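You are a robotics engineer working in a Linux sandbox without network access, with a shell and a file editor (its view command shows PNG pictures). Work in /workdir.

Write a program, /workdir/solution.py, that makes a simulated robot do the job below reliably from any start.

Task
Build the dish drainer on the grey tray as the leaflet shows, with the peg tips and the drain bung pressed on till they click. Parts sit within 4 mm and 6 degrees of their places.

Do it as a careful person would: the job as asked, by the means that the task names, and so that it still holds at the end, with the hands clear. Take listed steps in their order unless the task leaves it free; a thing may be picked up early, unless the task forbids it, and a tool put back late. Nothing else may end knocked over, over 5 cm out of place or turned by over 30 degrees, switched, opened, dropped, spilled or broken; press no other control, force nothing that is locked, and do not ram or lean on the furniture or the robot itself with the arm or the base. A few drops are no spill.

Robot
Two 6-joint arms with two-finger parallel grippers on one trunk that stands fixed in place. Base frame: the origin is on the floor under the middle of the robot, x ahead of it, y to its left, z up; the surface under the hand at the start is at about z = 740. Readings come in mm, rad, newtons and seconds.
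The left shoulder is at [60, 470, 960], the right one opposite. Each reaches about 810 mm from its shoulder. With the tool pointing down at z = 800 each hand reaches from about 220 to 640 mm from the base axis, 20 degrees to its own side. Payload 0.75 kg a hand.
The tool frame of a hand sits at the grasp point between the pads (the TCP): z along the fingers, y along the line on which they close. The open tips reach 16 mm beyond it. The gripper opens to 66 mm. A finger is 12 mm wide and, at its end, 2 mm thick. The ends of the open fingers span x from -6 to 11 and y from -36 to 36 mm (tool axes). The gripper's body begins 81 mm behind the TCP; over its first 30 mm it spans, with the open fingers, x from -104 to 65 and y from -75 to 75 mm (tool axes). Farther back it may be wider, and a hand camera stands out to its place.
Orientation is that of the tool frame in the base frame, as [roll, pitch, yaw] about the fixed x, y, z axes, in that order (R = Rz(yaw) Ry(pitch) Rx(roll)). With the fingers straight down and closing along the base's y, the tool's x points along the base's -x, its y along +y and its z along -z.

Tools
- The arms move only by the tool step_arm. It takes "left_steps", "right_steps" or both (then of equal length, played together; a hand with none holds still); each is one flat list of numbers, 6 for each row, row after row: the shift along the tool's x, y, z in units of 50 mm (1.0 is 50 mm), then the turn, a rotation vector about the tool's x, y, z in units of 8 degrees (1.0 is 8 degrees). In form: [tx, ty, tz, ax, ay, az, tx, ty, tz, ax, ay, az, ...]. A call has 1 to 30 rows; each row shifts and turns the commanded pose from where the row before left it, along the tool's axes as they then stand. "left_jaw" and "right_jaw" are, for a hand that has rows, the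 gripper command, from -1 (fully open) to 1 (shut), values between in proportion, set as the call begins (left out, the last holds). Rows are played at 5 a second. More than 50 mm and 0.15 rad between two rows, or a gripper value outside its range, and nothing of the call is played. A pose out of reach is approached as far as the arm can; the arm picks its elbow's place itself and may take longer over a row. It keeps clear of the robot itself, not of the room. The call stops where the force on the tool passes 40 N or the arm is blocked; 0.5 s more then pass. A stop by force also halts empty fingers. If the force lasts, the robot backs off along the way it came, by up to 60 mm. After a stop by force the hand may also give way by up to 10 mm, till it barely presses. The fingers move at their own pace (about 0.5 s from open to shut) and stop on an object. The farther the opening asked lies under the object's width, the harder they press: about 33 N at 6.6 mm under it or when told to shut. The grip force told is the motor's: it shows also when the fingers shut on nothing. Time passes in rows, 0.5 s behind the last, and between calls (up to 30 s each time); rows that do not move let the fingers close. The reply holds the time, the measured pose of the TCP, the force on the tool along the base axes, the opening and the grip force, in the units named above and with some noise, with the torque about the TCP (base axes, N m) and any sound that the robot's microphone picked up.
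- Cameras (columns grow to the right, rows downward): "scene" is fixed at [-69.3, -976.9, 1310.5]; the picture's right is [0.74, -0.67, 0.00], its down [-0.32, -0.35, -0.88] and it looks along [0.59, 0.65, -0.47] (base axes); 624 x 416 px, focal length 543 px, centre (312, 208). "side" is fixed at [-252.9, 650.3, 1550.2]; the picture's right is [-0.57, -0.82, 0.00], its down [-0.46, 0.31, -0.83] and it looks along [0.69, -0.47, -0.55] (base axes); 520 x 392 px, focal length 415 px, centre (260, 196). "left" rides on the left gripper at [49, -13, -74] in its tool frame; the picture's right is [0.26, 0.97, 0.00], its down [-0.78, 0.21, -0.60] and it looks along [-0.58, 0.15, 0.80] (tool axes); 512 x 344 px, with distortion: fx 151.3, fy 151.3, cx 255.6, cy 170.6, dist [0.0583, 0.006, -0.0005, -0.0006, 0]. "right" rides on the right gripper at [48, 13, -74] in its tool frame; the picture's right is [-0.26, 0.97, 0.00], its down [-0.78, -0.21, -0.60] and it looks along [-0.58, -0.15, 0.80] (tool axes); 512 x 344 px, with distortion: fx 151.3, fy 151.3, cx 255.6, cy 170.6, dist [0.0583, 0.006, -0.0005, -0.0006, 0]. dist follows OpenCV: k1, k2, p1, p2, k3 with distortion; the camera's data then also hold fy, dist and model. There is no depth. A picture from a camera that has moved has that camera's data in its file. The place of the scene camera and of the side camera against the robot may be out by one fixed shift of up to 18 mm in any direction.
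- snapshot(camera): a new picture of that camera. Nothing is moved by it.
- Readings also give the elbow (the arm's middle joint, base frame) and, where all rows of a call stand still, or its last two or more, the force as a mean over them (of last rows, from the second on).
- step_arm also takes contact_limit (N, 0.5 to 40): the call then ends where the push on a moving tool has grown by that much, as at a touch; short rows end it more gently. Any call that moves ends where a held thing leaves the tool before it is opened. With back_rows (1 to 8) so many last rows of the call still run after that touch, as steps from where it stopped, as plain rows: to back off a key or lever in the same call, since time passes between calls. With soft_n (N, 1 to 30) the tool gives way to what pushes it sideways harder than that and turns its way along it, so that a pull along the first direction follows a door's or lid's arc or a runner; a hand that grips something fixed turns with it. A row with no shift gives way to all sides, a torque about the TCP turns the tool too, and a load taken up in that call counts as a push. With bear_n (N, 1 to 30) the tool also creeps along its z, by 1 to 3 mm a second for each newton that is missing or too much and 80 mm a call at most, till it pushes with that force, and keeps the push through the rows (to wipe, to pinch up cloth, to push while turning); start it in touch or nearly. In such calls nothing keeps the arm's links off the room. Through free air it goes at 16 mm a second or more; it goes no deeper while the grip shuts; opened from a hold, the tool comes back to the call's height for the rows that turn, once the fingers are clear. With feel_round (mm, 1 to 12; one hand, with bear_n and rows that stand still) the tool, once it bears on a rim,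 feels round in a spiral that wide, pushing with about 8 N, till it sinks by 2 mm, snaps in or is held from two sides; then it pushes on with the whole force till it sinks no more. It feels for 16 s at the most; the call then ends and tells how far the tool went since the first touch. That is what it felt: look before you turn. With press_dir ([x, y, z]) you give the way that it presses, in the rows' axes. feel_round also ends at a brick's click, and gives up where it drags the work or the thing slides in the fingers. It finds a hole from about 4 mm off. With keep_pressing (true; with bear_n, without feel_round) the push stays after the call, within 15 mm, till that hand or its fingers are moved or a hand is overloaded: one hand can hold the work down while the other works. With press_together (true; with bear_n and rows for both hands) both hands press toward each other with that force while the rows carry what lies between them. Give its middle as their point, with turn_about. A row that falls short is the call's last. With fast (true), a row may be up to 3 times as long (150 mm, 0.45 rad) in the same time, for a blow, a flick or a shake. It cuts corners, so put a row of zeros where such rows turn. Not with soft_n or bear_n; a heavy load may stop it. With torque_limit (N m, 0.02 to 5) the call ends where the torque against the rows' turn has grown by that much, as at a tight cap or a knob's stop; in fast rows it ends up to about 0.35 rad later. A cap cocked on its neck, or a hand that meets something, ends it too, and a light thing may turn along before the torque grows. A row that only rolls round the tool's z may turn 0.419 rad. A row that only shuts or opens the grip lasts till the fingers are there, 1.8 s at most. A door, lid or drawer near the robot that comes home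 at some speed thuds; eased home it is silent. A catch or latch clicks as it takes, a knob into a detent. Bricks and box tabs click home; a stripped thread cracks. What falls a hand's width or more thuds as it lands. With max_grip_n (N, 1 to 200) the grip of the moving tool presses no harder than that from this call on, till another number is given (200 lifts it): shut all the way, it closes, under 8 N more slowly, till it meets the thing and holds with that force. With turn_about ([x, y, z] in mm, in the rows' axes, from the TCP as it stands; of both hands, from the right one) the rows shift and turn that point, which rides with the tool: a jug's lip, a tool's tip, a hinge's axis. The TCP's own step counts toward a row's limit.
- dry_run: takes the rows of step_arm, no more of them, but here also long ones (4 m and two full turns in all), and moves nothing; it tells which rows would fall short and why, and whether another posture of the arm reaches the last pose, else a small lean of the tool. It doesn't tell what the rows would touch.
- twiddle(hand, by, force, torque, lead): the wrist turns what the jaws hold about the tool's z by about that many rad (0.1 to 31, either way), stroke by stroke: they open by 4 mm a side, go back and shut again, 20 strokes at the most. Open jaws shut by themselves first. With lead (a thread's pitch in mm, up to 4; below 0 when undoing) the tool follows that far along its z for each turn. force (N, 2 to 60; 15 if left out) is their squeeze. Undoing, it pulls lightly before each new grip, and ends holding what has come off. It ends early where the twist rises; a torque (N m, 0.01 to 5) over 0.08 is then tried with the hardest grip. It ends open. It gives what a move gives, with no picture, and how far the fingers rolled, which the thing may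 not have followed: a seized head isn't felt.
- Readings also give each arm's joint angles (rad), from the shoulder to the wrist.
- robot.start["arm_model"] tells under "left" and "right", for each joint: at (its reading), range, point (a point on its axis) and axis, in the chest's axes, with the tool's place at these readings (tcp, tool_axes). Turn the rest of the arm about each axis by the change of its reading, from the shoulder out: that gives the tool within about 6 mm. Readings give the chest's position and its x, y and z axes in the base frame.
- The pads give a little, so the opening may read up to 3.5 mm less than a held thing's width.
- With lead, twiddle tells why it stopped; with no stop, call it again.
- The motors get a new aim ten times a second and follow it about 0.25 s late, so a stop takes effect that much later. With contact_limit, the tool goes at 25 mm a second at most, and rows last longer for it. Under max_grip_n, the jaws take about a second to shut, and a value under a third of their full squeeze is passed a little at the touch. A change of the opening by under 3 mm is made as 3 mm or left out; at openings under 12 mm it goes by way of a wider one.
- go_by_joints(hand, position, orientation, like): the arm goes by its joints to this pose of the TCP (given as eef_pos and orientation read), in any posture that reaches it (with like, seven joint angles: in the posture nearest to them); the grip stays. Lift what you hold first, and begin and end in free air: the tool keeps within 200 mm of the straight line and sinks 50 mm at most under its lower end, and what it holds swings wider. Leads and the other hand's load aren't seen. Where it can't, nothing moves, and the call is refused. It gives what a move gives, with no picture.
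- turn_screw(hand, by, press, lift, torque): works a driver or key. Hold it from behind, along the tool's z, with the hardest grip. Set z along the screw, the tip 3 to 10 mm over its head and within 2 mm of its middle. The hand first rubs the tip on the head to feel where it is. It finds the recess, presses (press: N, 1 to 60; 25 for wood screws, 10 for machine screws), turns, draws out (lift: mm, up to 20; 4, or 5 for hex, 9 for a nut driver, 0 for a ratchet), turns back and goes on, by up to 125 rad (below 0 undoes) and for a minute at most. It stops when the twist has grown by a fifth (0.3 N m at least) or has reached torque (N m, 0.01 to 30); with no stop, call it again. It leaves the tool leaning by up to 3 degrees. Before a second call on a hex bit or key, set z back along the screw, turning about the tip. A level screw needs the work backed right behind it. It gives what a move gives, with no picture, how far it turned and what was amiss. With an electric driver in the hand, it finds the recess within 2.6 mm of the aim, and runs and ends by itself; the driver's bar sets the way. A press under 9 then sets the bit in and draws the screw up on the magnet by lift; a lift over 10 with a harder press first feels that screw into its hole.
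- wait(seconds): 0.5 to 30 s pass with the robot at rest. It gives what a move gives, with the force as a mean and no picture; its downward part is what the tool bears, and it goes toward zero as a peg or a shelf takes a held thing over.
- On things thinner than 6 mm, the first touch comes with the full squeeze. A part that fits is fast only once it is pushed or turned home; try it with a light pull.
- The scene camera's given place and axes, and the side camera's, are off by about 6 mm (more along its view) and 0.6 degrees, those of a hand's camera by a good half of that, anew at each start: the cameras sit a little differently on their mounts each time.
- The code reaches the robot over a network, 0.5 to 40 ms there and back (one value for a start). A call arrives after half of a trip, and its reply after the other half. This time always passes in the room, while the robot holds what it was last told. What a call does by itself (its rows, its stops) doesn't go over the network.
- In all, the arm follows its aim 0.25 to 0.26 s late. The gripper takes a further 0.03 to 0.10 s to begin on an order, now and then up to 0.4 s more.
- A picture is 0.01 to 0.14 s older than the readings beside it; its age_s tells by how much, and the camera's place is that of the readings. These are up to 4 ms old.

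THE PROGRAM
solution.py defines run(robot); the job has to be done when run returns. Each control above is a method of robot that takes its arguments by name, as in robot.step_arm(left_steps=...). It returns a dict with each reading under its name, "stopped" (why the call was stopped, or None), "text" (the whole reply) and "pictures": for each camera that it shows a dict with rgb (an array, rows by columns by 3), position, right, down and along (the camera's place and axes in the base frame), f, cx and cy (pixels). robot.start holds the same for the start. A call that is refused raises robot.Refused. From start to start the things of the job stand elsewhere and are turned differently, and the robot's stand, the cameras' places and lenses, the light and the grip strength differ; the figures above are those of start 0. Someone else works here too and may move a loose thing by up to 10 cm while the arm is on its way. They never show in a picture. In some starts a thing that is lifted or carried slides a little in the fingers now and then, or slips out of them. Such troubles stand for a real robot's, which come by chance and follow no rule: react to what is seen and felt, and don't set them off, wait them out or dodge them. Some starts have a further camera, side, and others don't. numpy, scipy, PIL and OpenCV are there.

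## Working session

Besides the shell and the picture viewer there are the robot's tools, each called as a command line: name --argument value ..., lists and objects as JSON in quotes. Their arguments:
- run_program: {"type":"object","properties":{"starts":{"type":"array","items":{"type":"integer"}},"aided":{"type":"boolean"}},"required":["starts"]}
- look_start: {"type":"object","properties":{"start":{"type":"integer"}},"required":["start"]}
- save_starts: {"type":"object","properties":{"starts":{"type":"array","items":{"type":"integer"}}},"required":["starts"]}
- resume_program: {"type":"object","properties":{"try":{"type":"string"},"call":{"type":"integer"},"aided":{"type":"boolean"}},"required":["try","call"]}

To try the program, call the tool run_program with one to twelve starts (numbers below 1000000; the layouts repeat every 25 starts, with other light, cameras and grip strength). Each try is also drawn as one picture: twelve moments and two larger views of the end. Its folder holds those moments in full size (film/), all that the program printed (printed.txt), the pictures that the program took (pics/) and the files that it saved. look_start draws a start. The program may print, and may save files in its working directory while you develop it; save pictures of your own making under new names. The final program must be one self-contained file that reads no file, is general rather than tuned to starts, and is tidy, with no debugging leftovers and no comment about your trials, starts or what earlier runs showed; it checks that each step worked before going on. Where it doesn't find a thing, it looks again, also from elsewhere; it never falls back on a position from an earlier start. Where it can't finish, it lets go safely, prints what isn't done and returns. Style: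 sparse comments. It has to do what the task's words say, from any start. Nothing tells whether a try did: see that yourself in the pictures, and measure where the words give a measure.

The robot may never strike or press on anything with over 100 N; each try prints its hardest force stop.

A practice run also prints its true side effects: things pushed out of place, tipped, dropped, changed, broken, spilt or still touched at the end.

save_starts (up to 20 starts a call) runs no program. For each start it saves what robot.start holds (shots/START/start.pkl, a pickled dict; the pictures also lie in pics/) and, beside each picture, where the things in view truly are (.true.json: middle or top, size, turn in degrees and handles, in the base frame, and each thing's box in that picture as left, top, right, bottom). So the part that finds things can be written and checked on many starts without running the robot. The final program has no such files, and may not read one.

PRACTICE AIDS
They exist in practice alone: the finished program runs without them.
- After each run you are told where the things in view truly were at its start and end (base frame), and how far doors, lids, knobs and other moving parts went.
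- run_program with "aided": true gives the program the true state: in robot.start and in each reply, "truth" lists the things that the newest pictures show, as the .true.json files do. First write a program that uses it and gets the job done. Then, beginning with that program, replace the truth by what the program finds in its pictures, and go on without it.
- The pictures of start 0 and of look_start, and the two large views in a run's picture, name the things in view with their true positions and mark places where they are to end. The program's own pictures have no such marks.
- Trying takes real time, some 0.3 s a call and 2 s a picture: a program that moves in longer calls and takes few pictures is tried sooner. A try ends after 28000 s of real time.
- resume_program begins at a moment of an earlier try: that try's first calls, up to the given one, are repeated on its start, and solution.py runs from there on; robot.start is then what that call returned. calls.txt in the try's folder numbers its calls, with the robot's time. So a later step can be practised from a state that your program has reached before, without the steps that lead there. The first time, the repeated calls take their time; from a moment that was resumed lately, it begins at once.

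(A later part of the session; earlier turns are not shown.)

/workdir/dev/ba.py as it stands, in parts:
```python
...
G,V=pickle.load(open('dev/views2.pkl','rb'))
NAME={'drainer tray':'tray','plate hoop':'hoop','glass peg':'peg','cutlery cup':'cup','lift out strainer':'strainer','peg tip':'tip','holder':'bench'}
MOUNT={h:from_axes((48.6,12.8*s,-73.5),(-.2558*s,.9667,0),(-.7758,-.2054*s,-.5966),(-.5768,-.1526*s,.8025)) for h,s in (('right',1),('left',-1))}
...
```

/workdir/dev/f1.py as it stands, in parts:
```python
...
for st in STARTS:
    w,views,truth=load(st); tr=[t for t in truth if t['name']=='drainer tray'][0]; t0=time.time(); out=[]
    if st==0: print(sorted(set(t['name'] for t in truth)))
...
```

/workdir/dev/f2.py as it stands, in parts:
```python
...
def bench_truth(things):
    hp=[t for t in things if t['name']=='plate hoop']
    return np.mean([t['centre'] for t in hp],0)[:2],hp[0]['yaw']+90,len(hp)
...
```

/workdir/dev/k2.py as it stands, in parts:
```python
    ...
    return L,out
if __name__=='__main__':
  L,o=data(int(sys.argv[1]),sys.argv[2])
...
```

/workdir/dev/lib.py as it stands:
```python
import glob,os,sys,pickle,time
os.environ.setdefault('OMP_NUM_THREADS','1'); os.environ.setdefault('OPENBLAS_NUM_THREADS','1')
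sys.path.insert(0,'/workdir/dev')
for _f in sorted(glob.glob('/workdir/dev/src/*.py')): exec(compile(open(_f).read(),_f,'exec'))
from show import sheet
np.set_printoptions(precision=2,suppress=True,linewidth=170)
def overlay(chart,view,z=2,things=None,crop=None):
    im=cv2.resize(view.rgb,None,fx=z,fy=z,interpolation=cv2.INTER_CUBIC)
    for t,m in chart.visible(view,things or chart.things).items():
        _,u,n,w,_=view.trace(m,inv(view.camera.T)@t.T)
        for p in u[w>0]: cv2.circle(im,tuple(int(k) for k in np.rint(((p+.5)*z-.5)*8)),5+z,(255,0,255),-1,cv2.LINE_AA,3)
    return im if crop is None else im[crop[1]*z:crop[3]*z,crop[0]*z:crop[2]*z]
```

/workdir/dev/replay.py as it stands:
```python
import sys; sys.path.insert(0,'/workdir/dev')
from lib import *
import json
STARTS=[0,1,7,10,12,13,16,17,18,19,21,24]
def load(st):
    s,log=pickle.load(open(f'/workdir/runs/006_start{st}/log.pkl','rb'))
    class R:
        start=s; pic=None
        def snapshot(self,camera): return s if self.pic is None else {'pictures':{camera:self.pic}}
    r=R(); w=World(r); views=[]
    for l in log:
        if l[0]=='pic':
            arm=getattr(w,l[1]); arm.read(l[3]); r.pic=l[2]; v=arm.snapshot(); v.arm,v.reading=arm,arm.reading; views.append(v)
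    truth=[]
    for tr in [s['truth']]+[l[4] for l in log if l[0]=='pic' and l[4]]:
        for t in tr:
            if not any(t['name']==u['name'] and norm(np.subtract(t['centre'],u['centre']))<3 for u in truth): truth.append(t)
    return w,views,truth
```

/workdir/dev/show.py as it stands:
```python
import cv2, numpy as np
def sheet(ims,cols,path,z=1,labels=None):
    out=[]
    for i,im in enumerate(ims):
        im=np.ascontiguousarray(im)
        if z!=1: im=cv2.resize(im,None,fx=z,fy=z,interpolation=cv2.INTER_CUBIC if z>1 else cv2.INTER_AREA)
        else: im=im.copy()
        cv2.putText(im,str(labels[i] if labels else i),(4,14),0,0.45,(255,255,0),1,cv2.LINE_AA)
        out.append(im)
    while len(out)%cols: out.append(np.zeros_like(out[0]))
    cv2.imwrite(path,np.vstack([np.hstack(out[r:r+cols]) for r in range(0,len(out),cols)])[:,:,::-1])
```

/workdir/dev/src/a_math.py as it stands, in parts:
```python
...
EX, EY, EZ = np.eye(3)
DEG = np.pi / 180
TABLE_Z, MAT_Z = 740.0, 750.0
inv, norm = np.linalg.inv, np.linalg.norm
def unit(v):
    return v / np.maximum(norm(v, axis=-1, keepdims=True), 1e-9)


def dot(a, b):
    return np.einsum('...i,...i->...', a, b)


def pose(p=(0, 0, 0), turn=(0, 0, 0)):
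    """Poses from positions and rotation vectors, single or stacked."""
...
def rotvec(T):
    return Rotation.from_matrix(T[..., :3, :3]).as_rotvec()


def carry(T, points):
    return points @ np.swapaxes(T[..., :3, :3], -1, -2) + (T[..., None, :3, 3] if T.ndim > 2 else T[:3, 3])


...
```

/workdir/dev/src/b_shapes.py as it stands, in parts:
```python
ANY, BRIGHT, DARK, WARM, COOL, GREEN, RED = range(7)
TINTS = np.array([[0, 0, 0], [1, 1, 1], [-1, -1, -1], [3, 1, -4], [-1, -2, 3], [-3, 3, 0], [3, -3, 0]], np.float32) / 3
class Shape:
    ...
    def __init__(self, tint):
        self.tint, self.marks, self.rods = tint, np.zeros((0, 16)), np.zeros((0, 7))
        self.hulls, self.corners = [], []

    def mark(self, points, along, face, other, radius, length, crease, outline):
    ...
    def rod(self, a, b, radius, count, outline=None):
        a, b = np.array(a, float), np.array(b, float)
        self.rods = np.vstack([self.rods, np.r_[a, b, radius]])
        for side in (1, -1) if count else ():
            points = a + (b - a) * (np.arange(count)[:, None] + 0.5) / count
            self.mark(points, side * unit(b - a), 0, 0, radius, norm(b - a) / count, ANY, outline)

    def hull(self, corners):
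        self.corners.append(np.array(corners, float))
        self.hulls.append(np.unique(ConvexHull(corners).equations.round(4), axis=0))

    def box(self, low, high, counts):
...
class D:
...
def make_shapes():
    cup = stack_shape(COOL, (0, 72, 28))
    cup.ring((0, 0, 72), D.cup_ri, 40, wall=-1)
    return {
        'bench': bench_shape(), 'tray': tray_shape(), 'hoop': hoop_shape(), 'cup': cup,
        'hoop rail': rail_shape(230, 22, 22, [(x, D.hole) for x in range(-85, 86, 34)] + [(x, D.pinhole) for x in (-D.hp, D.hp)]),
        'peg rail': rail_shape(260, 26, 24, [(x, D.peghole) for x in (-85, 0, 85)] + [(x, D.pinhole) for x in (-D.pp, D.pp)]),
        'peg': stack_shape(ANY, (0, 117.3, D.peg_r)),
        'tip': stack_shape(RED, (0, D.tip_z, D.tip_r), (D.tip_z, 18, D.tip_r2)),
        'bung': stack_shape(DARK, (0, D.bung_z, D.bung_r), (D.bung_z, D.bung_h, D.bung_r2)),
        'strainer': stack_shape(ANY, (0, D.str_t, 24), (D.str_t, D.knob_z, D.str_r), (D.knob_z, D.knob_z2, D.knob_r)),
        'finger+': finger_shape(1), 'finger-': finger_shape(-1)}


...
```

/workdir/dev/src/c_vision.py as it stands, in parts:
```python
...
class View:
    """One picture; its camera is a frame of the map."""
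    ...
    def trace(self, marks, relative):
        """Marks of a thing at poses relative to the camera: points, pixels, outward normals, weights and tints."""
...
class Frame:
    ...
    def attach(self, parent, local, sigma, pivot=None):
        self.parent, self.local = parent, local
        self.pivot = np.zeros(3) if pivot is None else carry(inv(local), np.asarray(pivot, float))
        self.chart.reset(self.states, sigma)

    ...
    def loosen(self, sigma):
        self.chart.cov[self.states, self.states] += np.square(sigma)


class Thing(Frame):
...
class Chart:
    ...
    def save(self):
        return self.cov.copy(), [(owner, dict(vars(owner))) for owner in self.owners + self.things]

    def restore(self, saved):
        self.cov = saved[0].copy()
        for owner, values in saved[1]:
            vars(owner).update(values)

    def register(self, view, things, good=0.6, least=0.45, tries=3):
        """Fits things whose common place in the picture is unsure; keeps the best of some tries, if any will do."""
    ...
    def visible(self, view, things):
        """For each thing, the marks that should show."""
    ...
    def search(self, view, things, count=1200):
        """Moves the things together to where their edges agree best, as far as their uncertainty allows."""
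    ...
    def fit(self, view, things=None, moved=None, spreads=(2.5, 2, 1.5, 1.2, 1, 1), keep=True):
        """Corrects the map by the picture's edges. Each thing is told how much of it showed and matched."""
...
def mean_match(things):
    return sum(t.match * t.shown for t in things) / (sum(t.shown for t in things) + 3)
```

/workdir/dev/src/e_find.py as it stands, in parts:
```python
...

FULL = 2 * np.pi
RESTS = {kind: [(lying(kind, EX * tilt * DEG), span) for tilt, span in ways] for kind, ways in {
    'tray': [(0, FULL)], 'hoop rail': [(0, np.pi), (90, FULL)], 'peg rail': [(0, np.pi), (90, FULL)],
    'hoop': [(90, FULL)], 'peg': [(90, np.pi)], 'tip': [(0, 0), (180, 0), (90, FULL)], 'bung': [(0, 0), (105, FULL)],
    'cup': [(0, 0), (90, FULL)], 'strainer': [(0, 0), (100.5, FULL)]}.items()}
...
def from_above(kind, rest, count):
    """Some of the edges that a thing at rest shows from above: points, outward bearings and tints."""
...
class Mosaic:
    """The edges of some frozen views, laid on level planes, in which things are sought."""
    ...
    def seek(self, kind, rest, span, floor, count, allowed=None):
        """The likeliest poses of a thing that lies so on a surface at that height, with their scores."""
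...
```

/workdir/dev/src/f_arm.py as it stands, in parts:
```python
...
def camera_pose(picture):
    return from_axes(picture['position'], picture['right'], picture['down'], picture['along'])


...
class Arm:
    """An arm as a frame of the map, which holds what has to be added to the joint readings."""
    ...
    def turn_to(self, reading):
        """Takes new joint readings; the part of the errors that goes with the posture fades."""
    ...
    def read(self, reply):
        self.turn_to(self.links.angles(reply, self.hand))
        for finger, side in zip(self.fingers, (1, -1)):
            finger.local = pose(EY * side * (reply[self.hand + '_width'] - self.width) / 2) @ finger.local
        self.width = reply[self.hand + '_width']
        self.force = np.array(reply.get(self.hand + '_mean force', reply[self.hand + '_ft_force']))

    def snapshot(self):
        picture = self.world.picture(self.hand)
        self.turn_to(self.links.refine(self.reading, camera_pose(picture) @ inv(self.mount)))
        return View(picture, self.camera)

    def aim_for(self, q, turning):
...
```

```bash
cd /workdir; cat > dev/src/h_world.py <<'EOF'
DOWN = pose(turn=EY * np.pi)
HOOP_SLOTS = [pose((0, y, 4)) for y in range(-85, 86, 34)]
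PEG_SLOTS = [pose((-126, y, 4)) for y in (-65, 0, 65)]
LOOSE = {'hoop rail': 2, 'peg rail': 1, 'cup': 1, 'strainer': 1, 'bung': 1, 'tip': 3}
SEARCH_LOW, SEARCH_HIGH = np.array([-360, -860]), np.array([190, 230])


def hand_pose(place, yaw=0, lean=0, toward=0):
    """The tool pointing down, turned by yaw and then leaning its tip toward a bearing; in degrees."""
    axis = np.array([np.sin(toward * DEG), -np.cos(toward * DEG), 0])
    return pose(place, axis * lean * DEG) @ pose(turn=EZ * yaw * DEG) @ DOWN


def middle(thing):
    return carry(thing.T, thing.shape.middle)


class World(Chart):
    """The map of the robot, the bench and the parts."""

    def __init__(self, robot):
        super().__init__()
        self.robot, self.arms, self.spare = robot, [], {}
        self.left, self.right = self.arms = [Arm(self, hand) for hand in ('left', 'right')]
        self.bench = self.tray = None

    def picture(self, camera):
        return self.robot.snapshot(camera=camera)['pictures'][camera]

    def call(self, tool, **arguments):
        reply = getattr(self.robot, tool)(**arguments)
        for arm in self.arms:
            arm.read(reply)
        return reply

    def parts(self, kind):
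        return [thing for thing in self.things if thing.kind == kind]

    def on_mat(self, points):
        """How far inside the mat's edge the points lie."""
        inside = carry(inv(self.bench.T), np.concatenate([points[..., :2], 0 * points[..., :1]], -1))[..., :2]
        return np.minimum(inside - (D.mat_x0, D.mat_y0), (D.mat_x1, D.mat_y1) - inside).min(-1)

    def find_bench(self):
        picture = self.picture('scene')
        view = View(picture, SimpleNamespace(T=camera_pose(picture))).frozen([])
        T = Mosaic([view], (100, -950), (850, 550), 5).seek('bench', *RESTS['bench'][0], MAT_Z, 1)[0][1]
        self.bench = Thing(self, 'bench', None, T, [15, 15, 1.5, 0.001, 0.001, 0.015])

    def calibrate(self, arm, views, things):
        """Learns an arm's errors from pictures it has taken, and returns those that agree with the map, frozen."""
        now, agreed = arm.reading, []
        for view in views:
            arm.turn_to(view.reading)
            if self.register(view, things):
                agreed.append(view)
        frozen = []
        for view in agreed:
            arm.turn_to(view.reading)
            self.fit(view, things, spreads=(1.5, 1, 1), keep=False)
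            frozen.append(view.frozen(arm.fingers))
        arm.turn_to(now)
        return frozen

    def find_mount(self, arm, views):
        """Places the hand camera by the fingers, which stay sharp in the mean of its pictures."""
        view = copy.copy(views[0])
        view.image, view.slopes = np.mean([v.image for v in views], 0), {}
        return self.register(view, arm.fingers, good=0.8, tries=4)

    def judge(self, thing, views, T, tilted):
        """Fits a thing near a guessed pose to the views that show most of it, and tells how well it matches."""
        sigma = [3, 3, 5, 0.2, 0.2, 0.05] if tilted else [2.5, 2.5, 0.7, 0.004, 0.004, 0.03]
        thing.attach(None, T, sigma, carry(T, from_above(thing.kind, pose(turn=rotvec(T)), 20)[0].mean(0) @ T[:3, :3]))
        shown = [view.trace(self.visible(view, [thing])[thing], inv(view.camera.T) @ T)[3].sum() for view in views]
        views = [views[i] for i in np.argsort(shown)[::-1][:4] if shown[i] > 5]
        results = []
        for view in views:
            moved = self.search(view, [thing], 300) if tilted and view is views[0] else None
            self.fit(view, [thing], moved, (3, 2, 1.5, 1))
            results.append(SimpleNamespace(match=thing.match, shown=thing.shown))
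        return mean_match(results)

    def find(self, thing, mosaic):
        """Seeks a thing in all the ways it can lie, and leaves it where it matches best; returns how well."""
        self.things.remove(thing)
        others = Solid([t for t in self.things if t.margin < 0 and t is not self.bench])
        guesses = []
        for rest, span in RESTS[thing.kind]:
            for drop, side in ((0, 1), (MAT_Z - TABLE_Z, -1)):
                found = mosaic.seek(thing.kind, rest, span, self.bench.T[2, 3] - drop, 8, lambda grid: side * self.on_mat(grid) > -15)
                found = [(score, T) for score, T in found if others.distance(carry(T, thing.shape.middle[None]))[0] > 4]
                guesses += found[:2]
        self.things.append(thing)
        guesses.sort(key=lambda guess: -guess[0])
        best = 0, self.save()
        for score, T in guesses[:4]:
            for tilted in (False, True):
                if score > 0.7 * guesses[0][0] and not (tilted and best[0] > 0.72):
                    match = self.judge(thing, mosaic.views, T, tilted) - 0.07 * tilted
                    LOG.append((thing.kind, score, T, tilted, match))
                    best = (match, self.save()) if match > best[0] else best
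        self.restore(best[1])
        thing.loosen([1, 1, 0, 0, 0, 0.01])
        return best[0]


LOG = []
EOF
cat > dev/src/g_solid.py <<'EOF'
class Solid:
    """Some placed shapes as one body, for telling how far it is from others."""

    def __init__(self, things):
        rods, planes, probes = [np.zeros((0, 7))], [], [np.zeros((0, 4))]
        for thing in things:
            T, shape = thing.T, thing.shape
            rods.append(np.c_[carry(T, shape.rods[:, :3]), carry(T, shape.rods[:, 3:6]), shape.rods[:, 6]])
            planes += [hull @ inv(T) for hull in shape.hulls]
            probes.append(np.c_[carry(T, shape.probes[:, :3]), shape.probes[:, 3]])
        rods, self.probes = np.vstack(rods), np.vstack(probes).astype(np.float32)
        self.centres, self.radii = ((rods[:, :3] + rods[:, 3:6]) / 2).astype(np.float32), rods[:, 6].astype(np.float32)
        self.halves, self.axes = norm(rods[:, :3] - self.centres, axis=1).astype(np.float32), unit(rods[:, :3] - self.centres).astype(np.float32)
        self.planes = np.vstack(planes + [[0, 0, 0, 999]]).astype(np.float32)
        self.firsts = np.cumsum([0] + [len(hull) for hull in planes])

    def distance(self, points):
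        points = points.astype(np.float32)
        result = np.maximum.reduceat(self.planes[:, :3] @ points.T + self.planes[:, 3:], self.firsts).min(0)
        if len(self.radii):
            along = points @ self.axes.T - dot(self.centres, self.axes)
            square = dot(points, points)[:, None] - 2 * points @ self.centres.T + dot(self.centres, self.centres) - along ** 2
            result = np.minimum(result, np.maximum(np.sqrt(np.abs(square)) - self.radii, np.abs(along) - self.halves).min(1))
        return result

    def gap(self, other, T):
        """The distance to another solid that is carried by T."""
        theirs, ours = carry(T, other.probes[:, :3]), self.probes
        ours = ours[((ours[:, :3] > theirs.min(0) - 30) & (ours[:, :3] < theirs.max(0) + 30)).all(1)]
        return min((self.distance(theirs) - other.probes[:, 3]).min(),
                   (other.distance(carry(inv(T), ours[:, :3])) - ours[:, 3]).min(initial=99))
EOF
python - <<'EOF'
p='/workdir/dev/src/b_shapes.py'; s=open(p).read()
s=s.replace('''        self.hulls, self.corners = [], []
''','''        self.hulls, self.corners, self.probes = [], [], np.zeros((0, 4))

    @property
    def middle(self):
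        return (self.probes[:, :3].min(0) + self.probes[:, :3].max(0)) / 2

    def probe(self, a, b, radius, spacing):
        """Balls along a line, by which the thing's distance from others is taken."""
        points = np.linspace(a, b, int(norm(b - a) / spacing) + 2)
        self.probes = np.unique(np.vstack([self.probes, np.c_[points, np.full(len(points), radius)].round(2)]), axis=0)
''')
s=s.replace('''        for side in (1, -1) if count else ():
''','''        if radius < 6.5 and norm(b - a) > 8:
            self.probe(a + unit(b - a) * radius, b - unit(b - a) * radius, radius, 5)
        else:
            for angle in np.linspace(0, FULL, int(radius / 2) + 5, endpoint=False):
                out = radius * np.array([np.cos(angle), np.sin(angle), 0])
                self.probe(a + out, b + out, 0, 20)
        for side in (1, -1) if count else ():
''')
s=s.replace('''    def hull(self, corners):
        self.corners.append(np.array(corners, float))
        self.hulls.append(np.unique(ConvexHull(corners).equations.round(4), axis=0))
''','''    def hull(self, corners, spacing=20):
        corners = np.array(corners, float)
        planes = np.unique(ConvexHull(corners).equations.round(4), axis=0)
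        self.corners.append(corners)
        self.hulls.append(planes)
        touching = np.abs(corners @ planes[:, :3].T + planes[:, 3]) < 0.05
        for i, j in itertools.combinations(range(len(corners)), 2):
            if (touching[i] & touching[j]).sum() > 1:
                self.probe(corners[i], corners[j], 0, spacing)
''')
s=s.replace("ANY, BRIGHT, DARK","FULL = 2 * np.pi\nANY, BRIGHT, DARK",1)
open(p,'w').write(s)
p='/workdir/dev/src/e_find.py'; s=open(p).read()
s=s.replace("FULL = 2 * np.pi\n","")
open(p,'w').write(s)
p='/workdir/dev/src/f_arm.py'; s=open(p).read()
s=s.replace('''        return View(picture, self.camera)
''','''        view = View(picture, self.camera)
        view.reading = self.reading
        return view
''')
open(p,'w').write(s)
EOF
cat > dev/f3.py <<'EOF'
from replay import *
import lib
NAME={'drainer tray':'tray','plate hoop':'hoop','glass peg':'peg','cutlery cup':'cup','lift out strainer':'strainer','peg tip':'tip'}
def survey(st,show=True):
    w,views,truth=load(st); t0=time.time(); w.robot.pic=None; w.find_bench(); out=[]
    V={a:[v for v in views if v.arm is a] for a in w.arms}
    for a in w.arms: w.find_mount(a,V[a]); out.append(f'F{mean_match(a.fingers):.2f}')
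    fr=sum([w.calibrate(a,V[a],[w.bench]) for a in w.arms[::-1]],[]); c=w.bench.T[:2,3]; t1=time.time()
    w.tray=Thing(w,'tray',None,pose(),[1]*6); m=w.find(w.tray,Mosaic(fr,c+SEARCH_LOW,c+SEARCH_HIGH,4)); out.append(f'tray {m:.2f}'); w.tray.loosen([2,2,0,0,0,.01]); t2=time.time()
    for kind,slots in (('hoop',HOOP_SLOTS),('peg',PEG_SLOTS)):
        for T in slots: Thing(w,kind,w.bench,T,[.5,.5,.2,.01,.01,.005])
    fr=sum([w.calibrate(a,V[a],[t for t in w.things if t.margin<0]) for a in w.arms[::-1]],[]); t3=time.time()
    mo=Mosaic(fr,c+SEARCH_LOW,c+SEARCH_HIGH); out.append(len(fr))
    for kind,n in LOOSE.items():
        for i in range(n):
            t=Thing(w,kind,None,pose(),[1]*6); k=len(LOG); m=w.find(t,mo); tr=[norm(middle(t)-u['centre']) for u in truth if NAME.get(u['name'],u['name'])==kind]
            L=LOG[k:]; good=[l for l in L if norm(carry(l[2],t.shape.middle)-middle(t))<12]; bad=[l for l in L if not any(l is g for g in good)]
            out.append(f'|{kind[:5]} {m:.2f}/{max([l[4] for l in bad],default=0):.2f} s{max([l[1] for l in good],default=0):.2f} e{min(tr,default=-1):.0f} t{np.degrees(np.arccos(t.T[2,2].clip(-1,1))):.0f}')
    print(st,*out,np.diff([t0,t1,t2,t3,time.time()]).round(0),flush=True)
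    return w,views,truth,fr
if __name__=='__main__':
  for st in map(int,sys.argv[1:]):
    w,views,truth,fr=survey(st)
    sheet([overlay(w,v,1,[t for t in w.things if t.margin<0]) for v in fr],4,f'dev/v/s{st}.png')
EOF
(python dev/f3.py 0 1 7 10 12 13 > /tmp/a.txt 2>&1 &  python dev/f3.py 16 17 18 19 21 24 > /tmp/b.txt 2>&1; wait); cat /tmp/a.txt /tmp/b.txt
```

```text
0 F0.85 F0.83 tray 0.64 13 |hoop  0.84/0.80 s0.57 e8 t0 |hoop  0.80/0.32 s0.69 e8 t0 |peg r 0.83/0.51 s0.78 e8 t0 |cup 0.69/0.59 s0.86 e9 t0 |strai 0.51/0.26 s0.57 e10 t0 |bung 0.36/0.25 s0.56 e-1 t105 |tip 0.65/0.65 s0.63 e5 t0 |tip 0.65/0.00 s0.64 e56 t0 |tip 0.30/0.27 s0.41 e523 t180 [ 8.  7.  5. 59.]
1 F0.84 F0.84 tray 0.58 12 |hoop  0.43/0.34 s0.66 e478 t90 |hoop  0.77/0.73 s0.54 e6 t0 |peg r 0.78/0.56 s0.69 e6 t0 |cup 0.61/0.00 s0.82 e5 t0 |strai 0.60/0.37 s0.58 e5 t0 |bung 0.33/0.31 s0.46 e-1 t105 |tip 0.64/0.61 s0.83 e7 t180 |tip 0.66/0.61 s0.61 e216 t173 |tip 0.62/0.00 s0.80 e98 t169 [ 3.  5. 18. 59.]
7 F0.82 F0.80 tray 0.67 13 |hoop  0.77/0.38 s0.63 e6 t0 |hoop  0.39/0.38 s0.58 e557 t90 |peg r 0.74/0.25 s0.74 e6 t0 |cup 0.30/0.28 s0.63 e21 t90 |strai 0.51/0.30 s0.49 e7 t1 |bung 0.50/0.40 s0.47 e-1 t0 |tip 0.66/0.65 s0.75 e97 t0 |tip 0.65/0.00 s0.73 e6 t0 |tip 0.39/0.25 s0.43 e397 t180 [ 6.  4.  4. 45.]
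10 F0.78 F0.82 tray 0.59 13 |hoop  0.75/0.48 s0.54 e5 t0 |hoop  0.48/0.40 s0.53 e79 t90 |peg r 0.82/0.36 s0.68 e5 t0 |cup 0.65/0.59 s0.86 e9 t1 |strai 0.60/0.29 s0.57 e7 t0 |bung 0.44/0.36 s0.58 e-1 t141 |tip 0.65/0.00 s0.64 e1 t180 |tip 0.52/0.37 s0.42 e94 t173 |tip 0.57/0.00 s0.48 e40 t0 [ 8.  4.  5. 56.]
12 F0.80 F0.83 tray 0.72 13 |hoop  0.78/0.73 s0.73 e5 t0 |hoop  0.72/0.49 s0.68 e6 t89 |peg r 0.73/0.27 s0.75 e4 t0 |cup 0.72/0.00 s0.87 e4 t0 |strai 0.59/0.26 s0.65 e4 t0 |bung 0.49/0.33 s0.54 e-1 t105 |tip 0.64/0.62 s0.80 e140 t172 |tip 0.62/0.59 s0.80 e204 t170 |tip 0.60/0.00 s0.69 e5 t0 [10.  7.  8. 50.]
13 F0.82 F0.80 tray 0.58 13 |hoop  0.24/0.21 s0.56 e64 t102 |hoop  0.81/0.47 s0.43 e4 t0 |peg r 0.77/0.59 s0.70 e5 t0 |cup 0.52/0.42 s0.86 e7 t0 |strai 0.53/0.26 s0.59 e6 t0 |bung 0.47/0.30 s0.49 e-1 t0 |tip 0.61/0.58 s0.68 e100 t170 |tip 0.58/0.00 s0.73 e6 t169 |tip 0.58/0.57 s0.57 e64 t168 [ 4.  5.  4. 50.]
16 F0.79 F0.85 tray 0.66 13 |hoop  0.36/0.33 s0.66 e35 t74 |hoop  0.42/0.31 s0.58 e184 t82 |peg r 0.75/0.35 s0.67 e7 t0 |cup 0.31/0.30 s0.66 e21 t90 |strai 0.62/0.28 s0.63 e8 t0 |bung 0.38/0.36 s0.46 e-1 t107 |tip 0.67/0.00 s0.79 e6 t180 |tip 0.55/0.35 s0.50 e287 t172 |tip 0.35/0.26 s0.47 e429 t90 [14.  5.  7. 54.]
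17 F0.81 F0.78 tray 0.78 13 |hoop  0.91/0.83 s0.58 e10 t0 |hoop  0.83/0.59 s0.70 e10 t0 |peg r 0.75/0.48 s0.74 e10 t0 |cup 0.34/0.32 s0.70 e30 t90 |strai 0.59/0.25 s0.63 e12 t0 |bung 0.44/0.33 s0.53 e-1 t105 |tip 0.60/0.57 s0.71 e100 t178 |tip 0.57/0.54 s0.73 e5 t180 |tip 0.58/0.00 s0.57 e109 t171 [11.  5. 23. 56.]
18 F0.84 F0.76 tray 0.53 13 |hoop  0.69/0.60 s0.57 e6 t0 |hoop  0.73/0.27 s0.61 e6 t0 |peg r 0.76/0.44 s0.73 e6 t0 |cup 0.56/0.41 s0.87 e8 t0 |strai 0.56/0.24 s0.63 e7 t0 |bung 0.30/0.19 s0.48 e-1 t105 |tip 0.59/0.00 s0.74 e79 t0 |tip 0.54/0.43 s0.49 e6 t169 |tip 0.43/0.22 s0.50 e23 t180 [ 6.  5.  7. 44.]
19 F0.79 F0.83 tray 0.51 12 |hoop  0.88/0.79 s0.81 e5 t0 |hoop  0.79/0.60 s0.77 e7 t0 |peg r 0.81/0.65 s0.81 e5 t0 |cup 0.65/0.00 s0.90 e6 t0 |strai 0.60/0.36 s0.69 e4 t0 |bung 0.61/0.00 s0.54 e-1 t4 |tip 0.62/0.58 s0.82 e7 t171 |tip 0.59/0.58 s0.85 e61 t170 |tip 0.58/0.00 s0.77 e104 t180 [ 9.  6. 26. 58.]
21 F0.83 F0.84 tray 0.67 13 |hoop  0.66/0.39 s0.55 e6 t89 |hoop  0.39/0.35 s0.59 e16 t90 |peg r 0.87/0.66 s0.73 e6 t0 |cup 0.66/0.27 s0.59 e8 t17 |strai 0.57/0.29 s0.52 e7 t0 |bung 0.36/0.26 s0.52 e-1 t105 |tip 0.61/0.59 s0.65 e2 t168 |tip 0.60/0.56 s0.63 e62 t173 |tip 0.58/0.51 s0.73 e63 t179 [ 2.  6.  7. 58.]
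24 F0.82 F0.83 tray 0.73 13 |hoop  0.29/0.29 s0.63 e51 t90 |hoop  0.92/0.70 s0.60 e4 t0 |peg r 0.83/0.34 s0.76 e4 t0 |cup 0.70/0.00 s0.90 e4 t0 |strai 0.60/0.23 s0.63 e3 t0 |bung 0.57/0.30 s0.49 e-1 t1 |tip 0.56/0.56 s0.78 e129 t0 |tip 0.59/0.00 s0.81 e90 t0 |tip 0.62/0.00 s0.63 e7 t168 [ 5.  3.  9. 57.]
```

```bash
cd /workdir && ls -la . dev dev/src dev/exp runs | head -150 && wc -l dev/src/*.py
```

```text
.:
total 72
drwxr-xr-x  7 agent agent  4096 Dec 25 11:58 .
drwxr-xr-x 22 root  root   4096 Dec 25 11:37 ..
drwxr-xr-x  5 agent agent  4096 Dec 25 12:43 dev
drwxr-xr-x  2 agent agent  4096 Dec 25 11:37 pics
drwxr-xr-x 24 agent agent  4096 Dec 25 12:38 runs
drwxr-xr-x 27 agent agent  4096 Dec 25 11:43 shots
-rw-r--r--  1 agent agent 37314 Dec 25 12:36 solution.py
drwxr-xr-x  3 agent agent  4096 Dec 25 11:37 start0

dev:
total 530344
drwxr-xr-x 5 agent agent      4096 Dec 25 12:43 .
drwxr-xr-x 7 agent agent      4096 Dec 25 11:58 ..
-rw-r--r-- 1 agent agent      4075 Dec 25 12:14 ba.py
-rw-r--r-- 1 agent agent       232 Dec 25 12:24 build.py
-rw-r--r-- 1 agent agent       238 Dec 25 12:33 c1.py
-rw-r--r-- 1 agent agent     12952 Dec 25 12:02 core0.py
drwxr-xr-x 2 agent agent      4096 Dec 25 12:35 exp
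-rw-r--r-- 1 agent agent       566 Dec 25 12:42 f1.py
-rw-r--r-- 1 agent agent       745 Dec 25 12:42 f2.py
-rw-r--r-- 1 agent agent      1884 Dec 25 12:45 f3.py
-rw-r--r-- 1 agent agent    474630 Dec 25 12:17 fitted.pkl
-rw-r--r-- 1 agent agent      2093 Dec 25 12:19 k1.py
-rw-r--r-- 1 agent agent      1329 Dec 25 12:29 k2.py
-rw-r--r-- 1 agent agent       381 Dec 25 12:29 k3.py
-rw-r--r-- 1 agent agent       328 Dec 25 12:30 k4.py
-rw-r--r-- 1 agent agent      1305 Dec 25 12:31 k5.py
-rw-r--r-- 1 agent agent      2014 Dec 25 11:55 kin0.py
-rw-r--r-- 1 agent agent       786 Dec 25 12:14 lib.py
-rw-r--r-- 1 agent agent       803 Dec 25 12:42 replay.py
-rw-r--r-- 1 agent agent       559 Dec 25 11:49 show.py
drwxr-xr-x 2 agent agent      4096 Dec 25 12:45 src
-rw-r--r-- 1 agent agent      1159 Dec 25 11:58 t1.py
-rw-r--r-- 1 agent agent      2827 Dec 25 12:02 t2.py
-rw-r--r-- 1 agent agent      2061 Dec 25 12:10 t3.py
drwxr-xr-x 2 agent agent      4096 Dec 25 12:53 v
-rw-r--r-- 1 agent agent 271236060 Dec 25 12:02 views.pkl
-rw-r--r-- 1 agent agent 271240653 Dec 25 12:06 views2.pkl

dev/exp:
total 16
drwxr-xr-x 2 agent agent 4096 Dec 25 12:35 .
drwxr-xr-x 5 agent agent 4096 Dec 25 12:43 ..
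-rw-r--r-- 1 agent agent 1833 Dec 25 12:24 id1.py
-rw-r--r-- 1 agent agent 1073 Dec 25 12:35 survey1.py

dev/src:
total 76
drwxr-xr-x 2 agent agent  4096 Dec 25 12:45 .
drwxr-xr-x 5 agent agent  4096 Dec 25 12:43 ..
-rw-r--r-- 1 agent agent  2053 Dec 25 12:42 a_math.py
-rw-r--r-- 1 agent agent  9741 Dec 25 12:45 b_shapes.py
-rw-r--r-- 1 agent agent 17095 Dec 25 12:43 c_vision.py
-rw-r--r-- 1 agent agent  4009 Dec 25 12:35 d_links.py
-rw-r--r-- 1 agent agent  5569 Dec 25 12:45 e_find.py
-rw-r--r-- 1 agent agent  5875 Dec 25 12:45 f_arm.py
-rw-r--r-- 1 agent agent  2013 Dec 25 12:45 g_solid.py
-rw-r--r-- 1 agent agent  5113 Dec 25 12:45 h_world.py

runs:
total 96
drwxr-xr-x 24 agent agent 4096 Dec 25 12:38 .
drwxr-xr-x  7 agent agent 4096 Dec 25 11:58 ..
drwxr-xr-x  4 agent agent 4096 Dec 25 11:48 003_start0
drwxr-xr-x  4 agent agent 4096 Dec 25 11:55 004_start0
drwxr-xr-x  4 agent agent 4096 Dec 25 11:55 004_start3
drwxr-xr-x  4 agent agent 4096 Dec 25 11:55 004_start5
drwxr-xr-x  4 agent agent 4096 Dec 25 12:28 005_start0
drwxr-xr-x  4 agent agent 4096 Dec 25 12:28 005_start1
drwxr-xr-x  4 agent agent 4096 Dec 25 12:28 005_start2
drwxr-xr-x  4 agent agent 4096 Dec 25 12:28 005_start3
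drwxr-xr-x  4 agent agent 4096 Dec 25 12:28 005_start5
drwxr-xr-x  4 agent agent 4096 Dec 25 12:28 005_start9
drwxr-xr-x  4 agent agent 4096 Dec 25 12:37 006_start0
drwxr-xr-x  4 agent agent 4096 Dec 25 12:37 006_start1
drwxr-xr-x  4 agent agent 4096 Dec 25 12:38 006_start10
drwxr-xr-x  4 agent agent 4096 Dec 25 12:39 006_start12
drwxr-xr-x  4 agent agent 4096 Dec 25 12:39 006_start13
drwxr-xr-x  4 agent agent 4096 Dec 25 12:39 006_start16
drwxr-xr-x  4 agent agent 4096 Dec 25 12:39 006_start17
drwxr-xr-x  4 agent agent 4096 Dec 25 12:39 006_start18
drwxr-xr-x  4 agent agent 4096 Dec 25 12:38 006_start19
drwxr-xr-x  4 agent agent 4096 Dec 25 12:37 006_start21
drwxr-xr-x  4 agent agent 4096 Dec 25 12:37 006_start24
drwxr-xr-x  4 agent agent 4096 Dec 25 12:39 006_start7
   71 dev/src/a_math.py
  191 dev/src/b_shapes.py
  331 dev/src/c_vision.py
   79 dev/src/d_links.py
   87 dev/src/e_find.py
  124 dev/src/f_arm.py
   31 dev/src/g_solid.py
  108 dev/src/h_world.py
 1022 total
```

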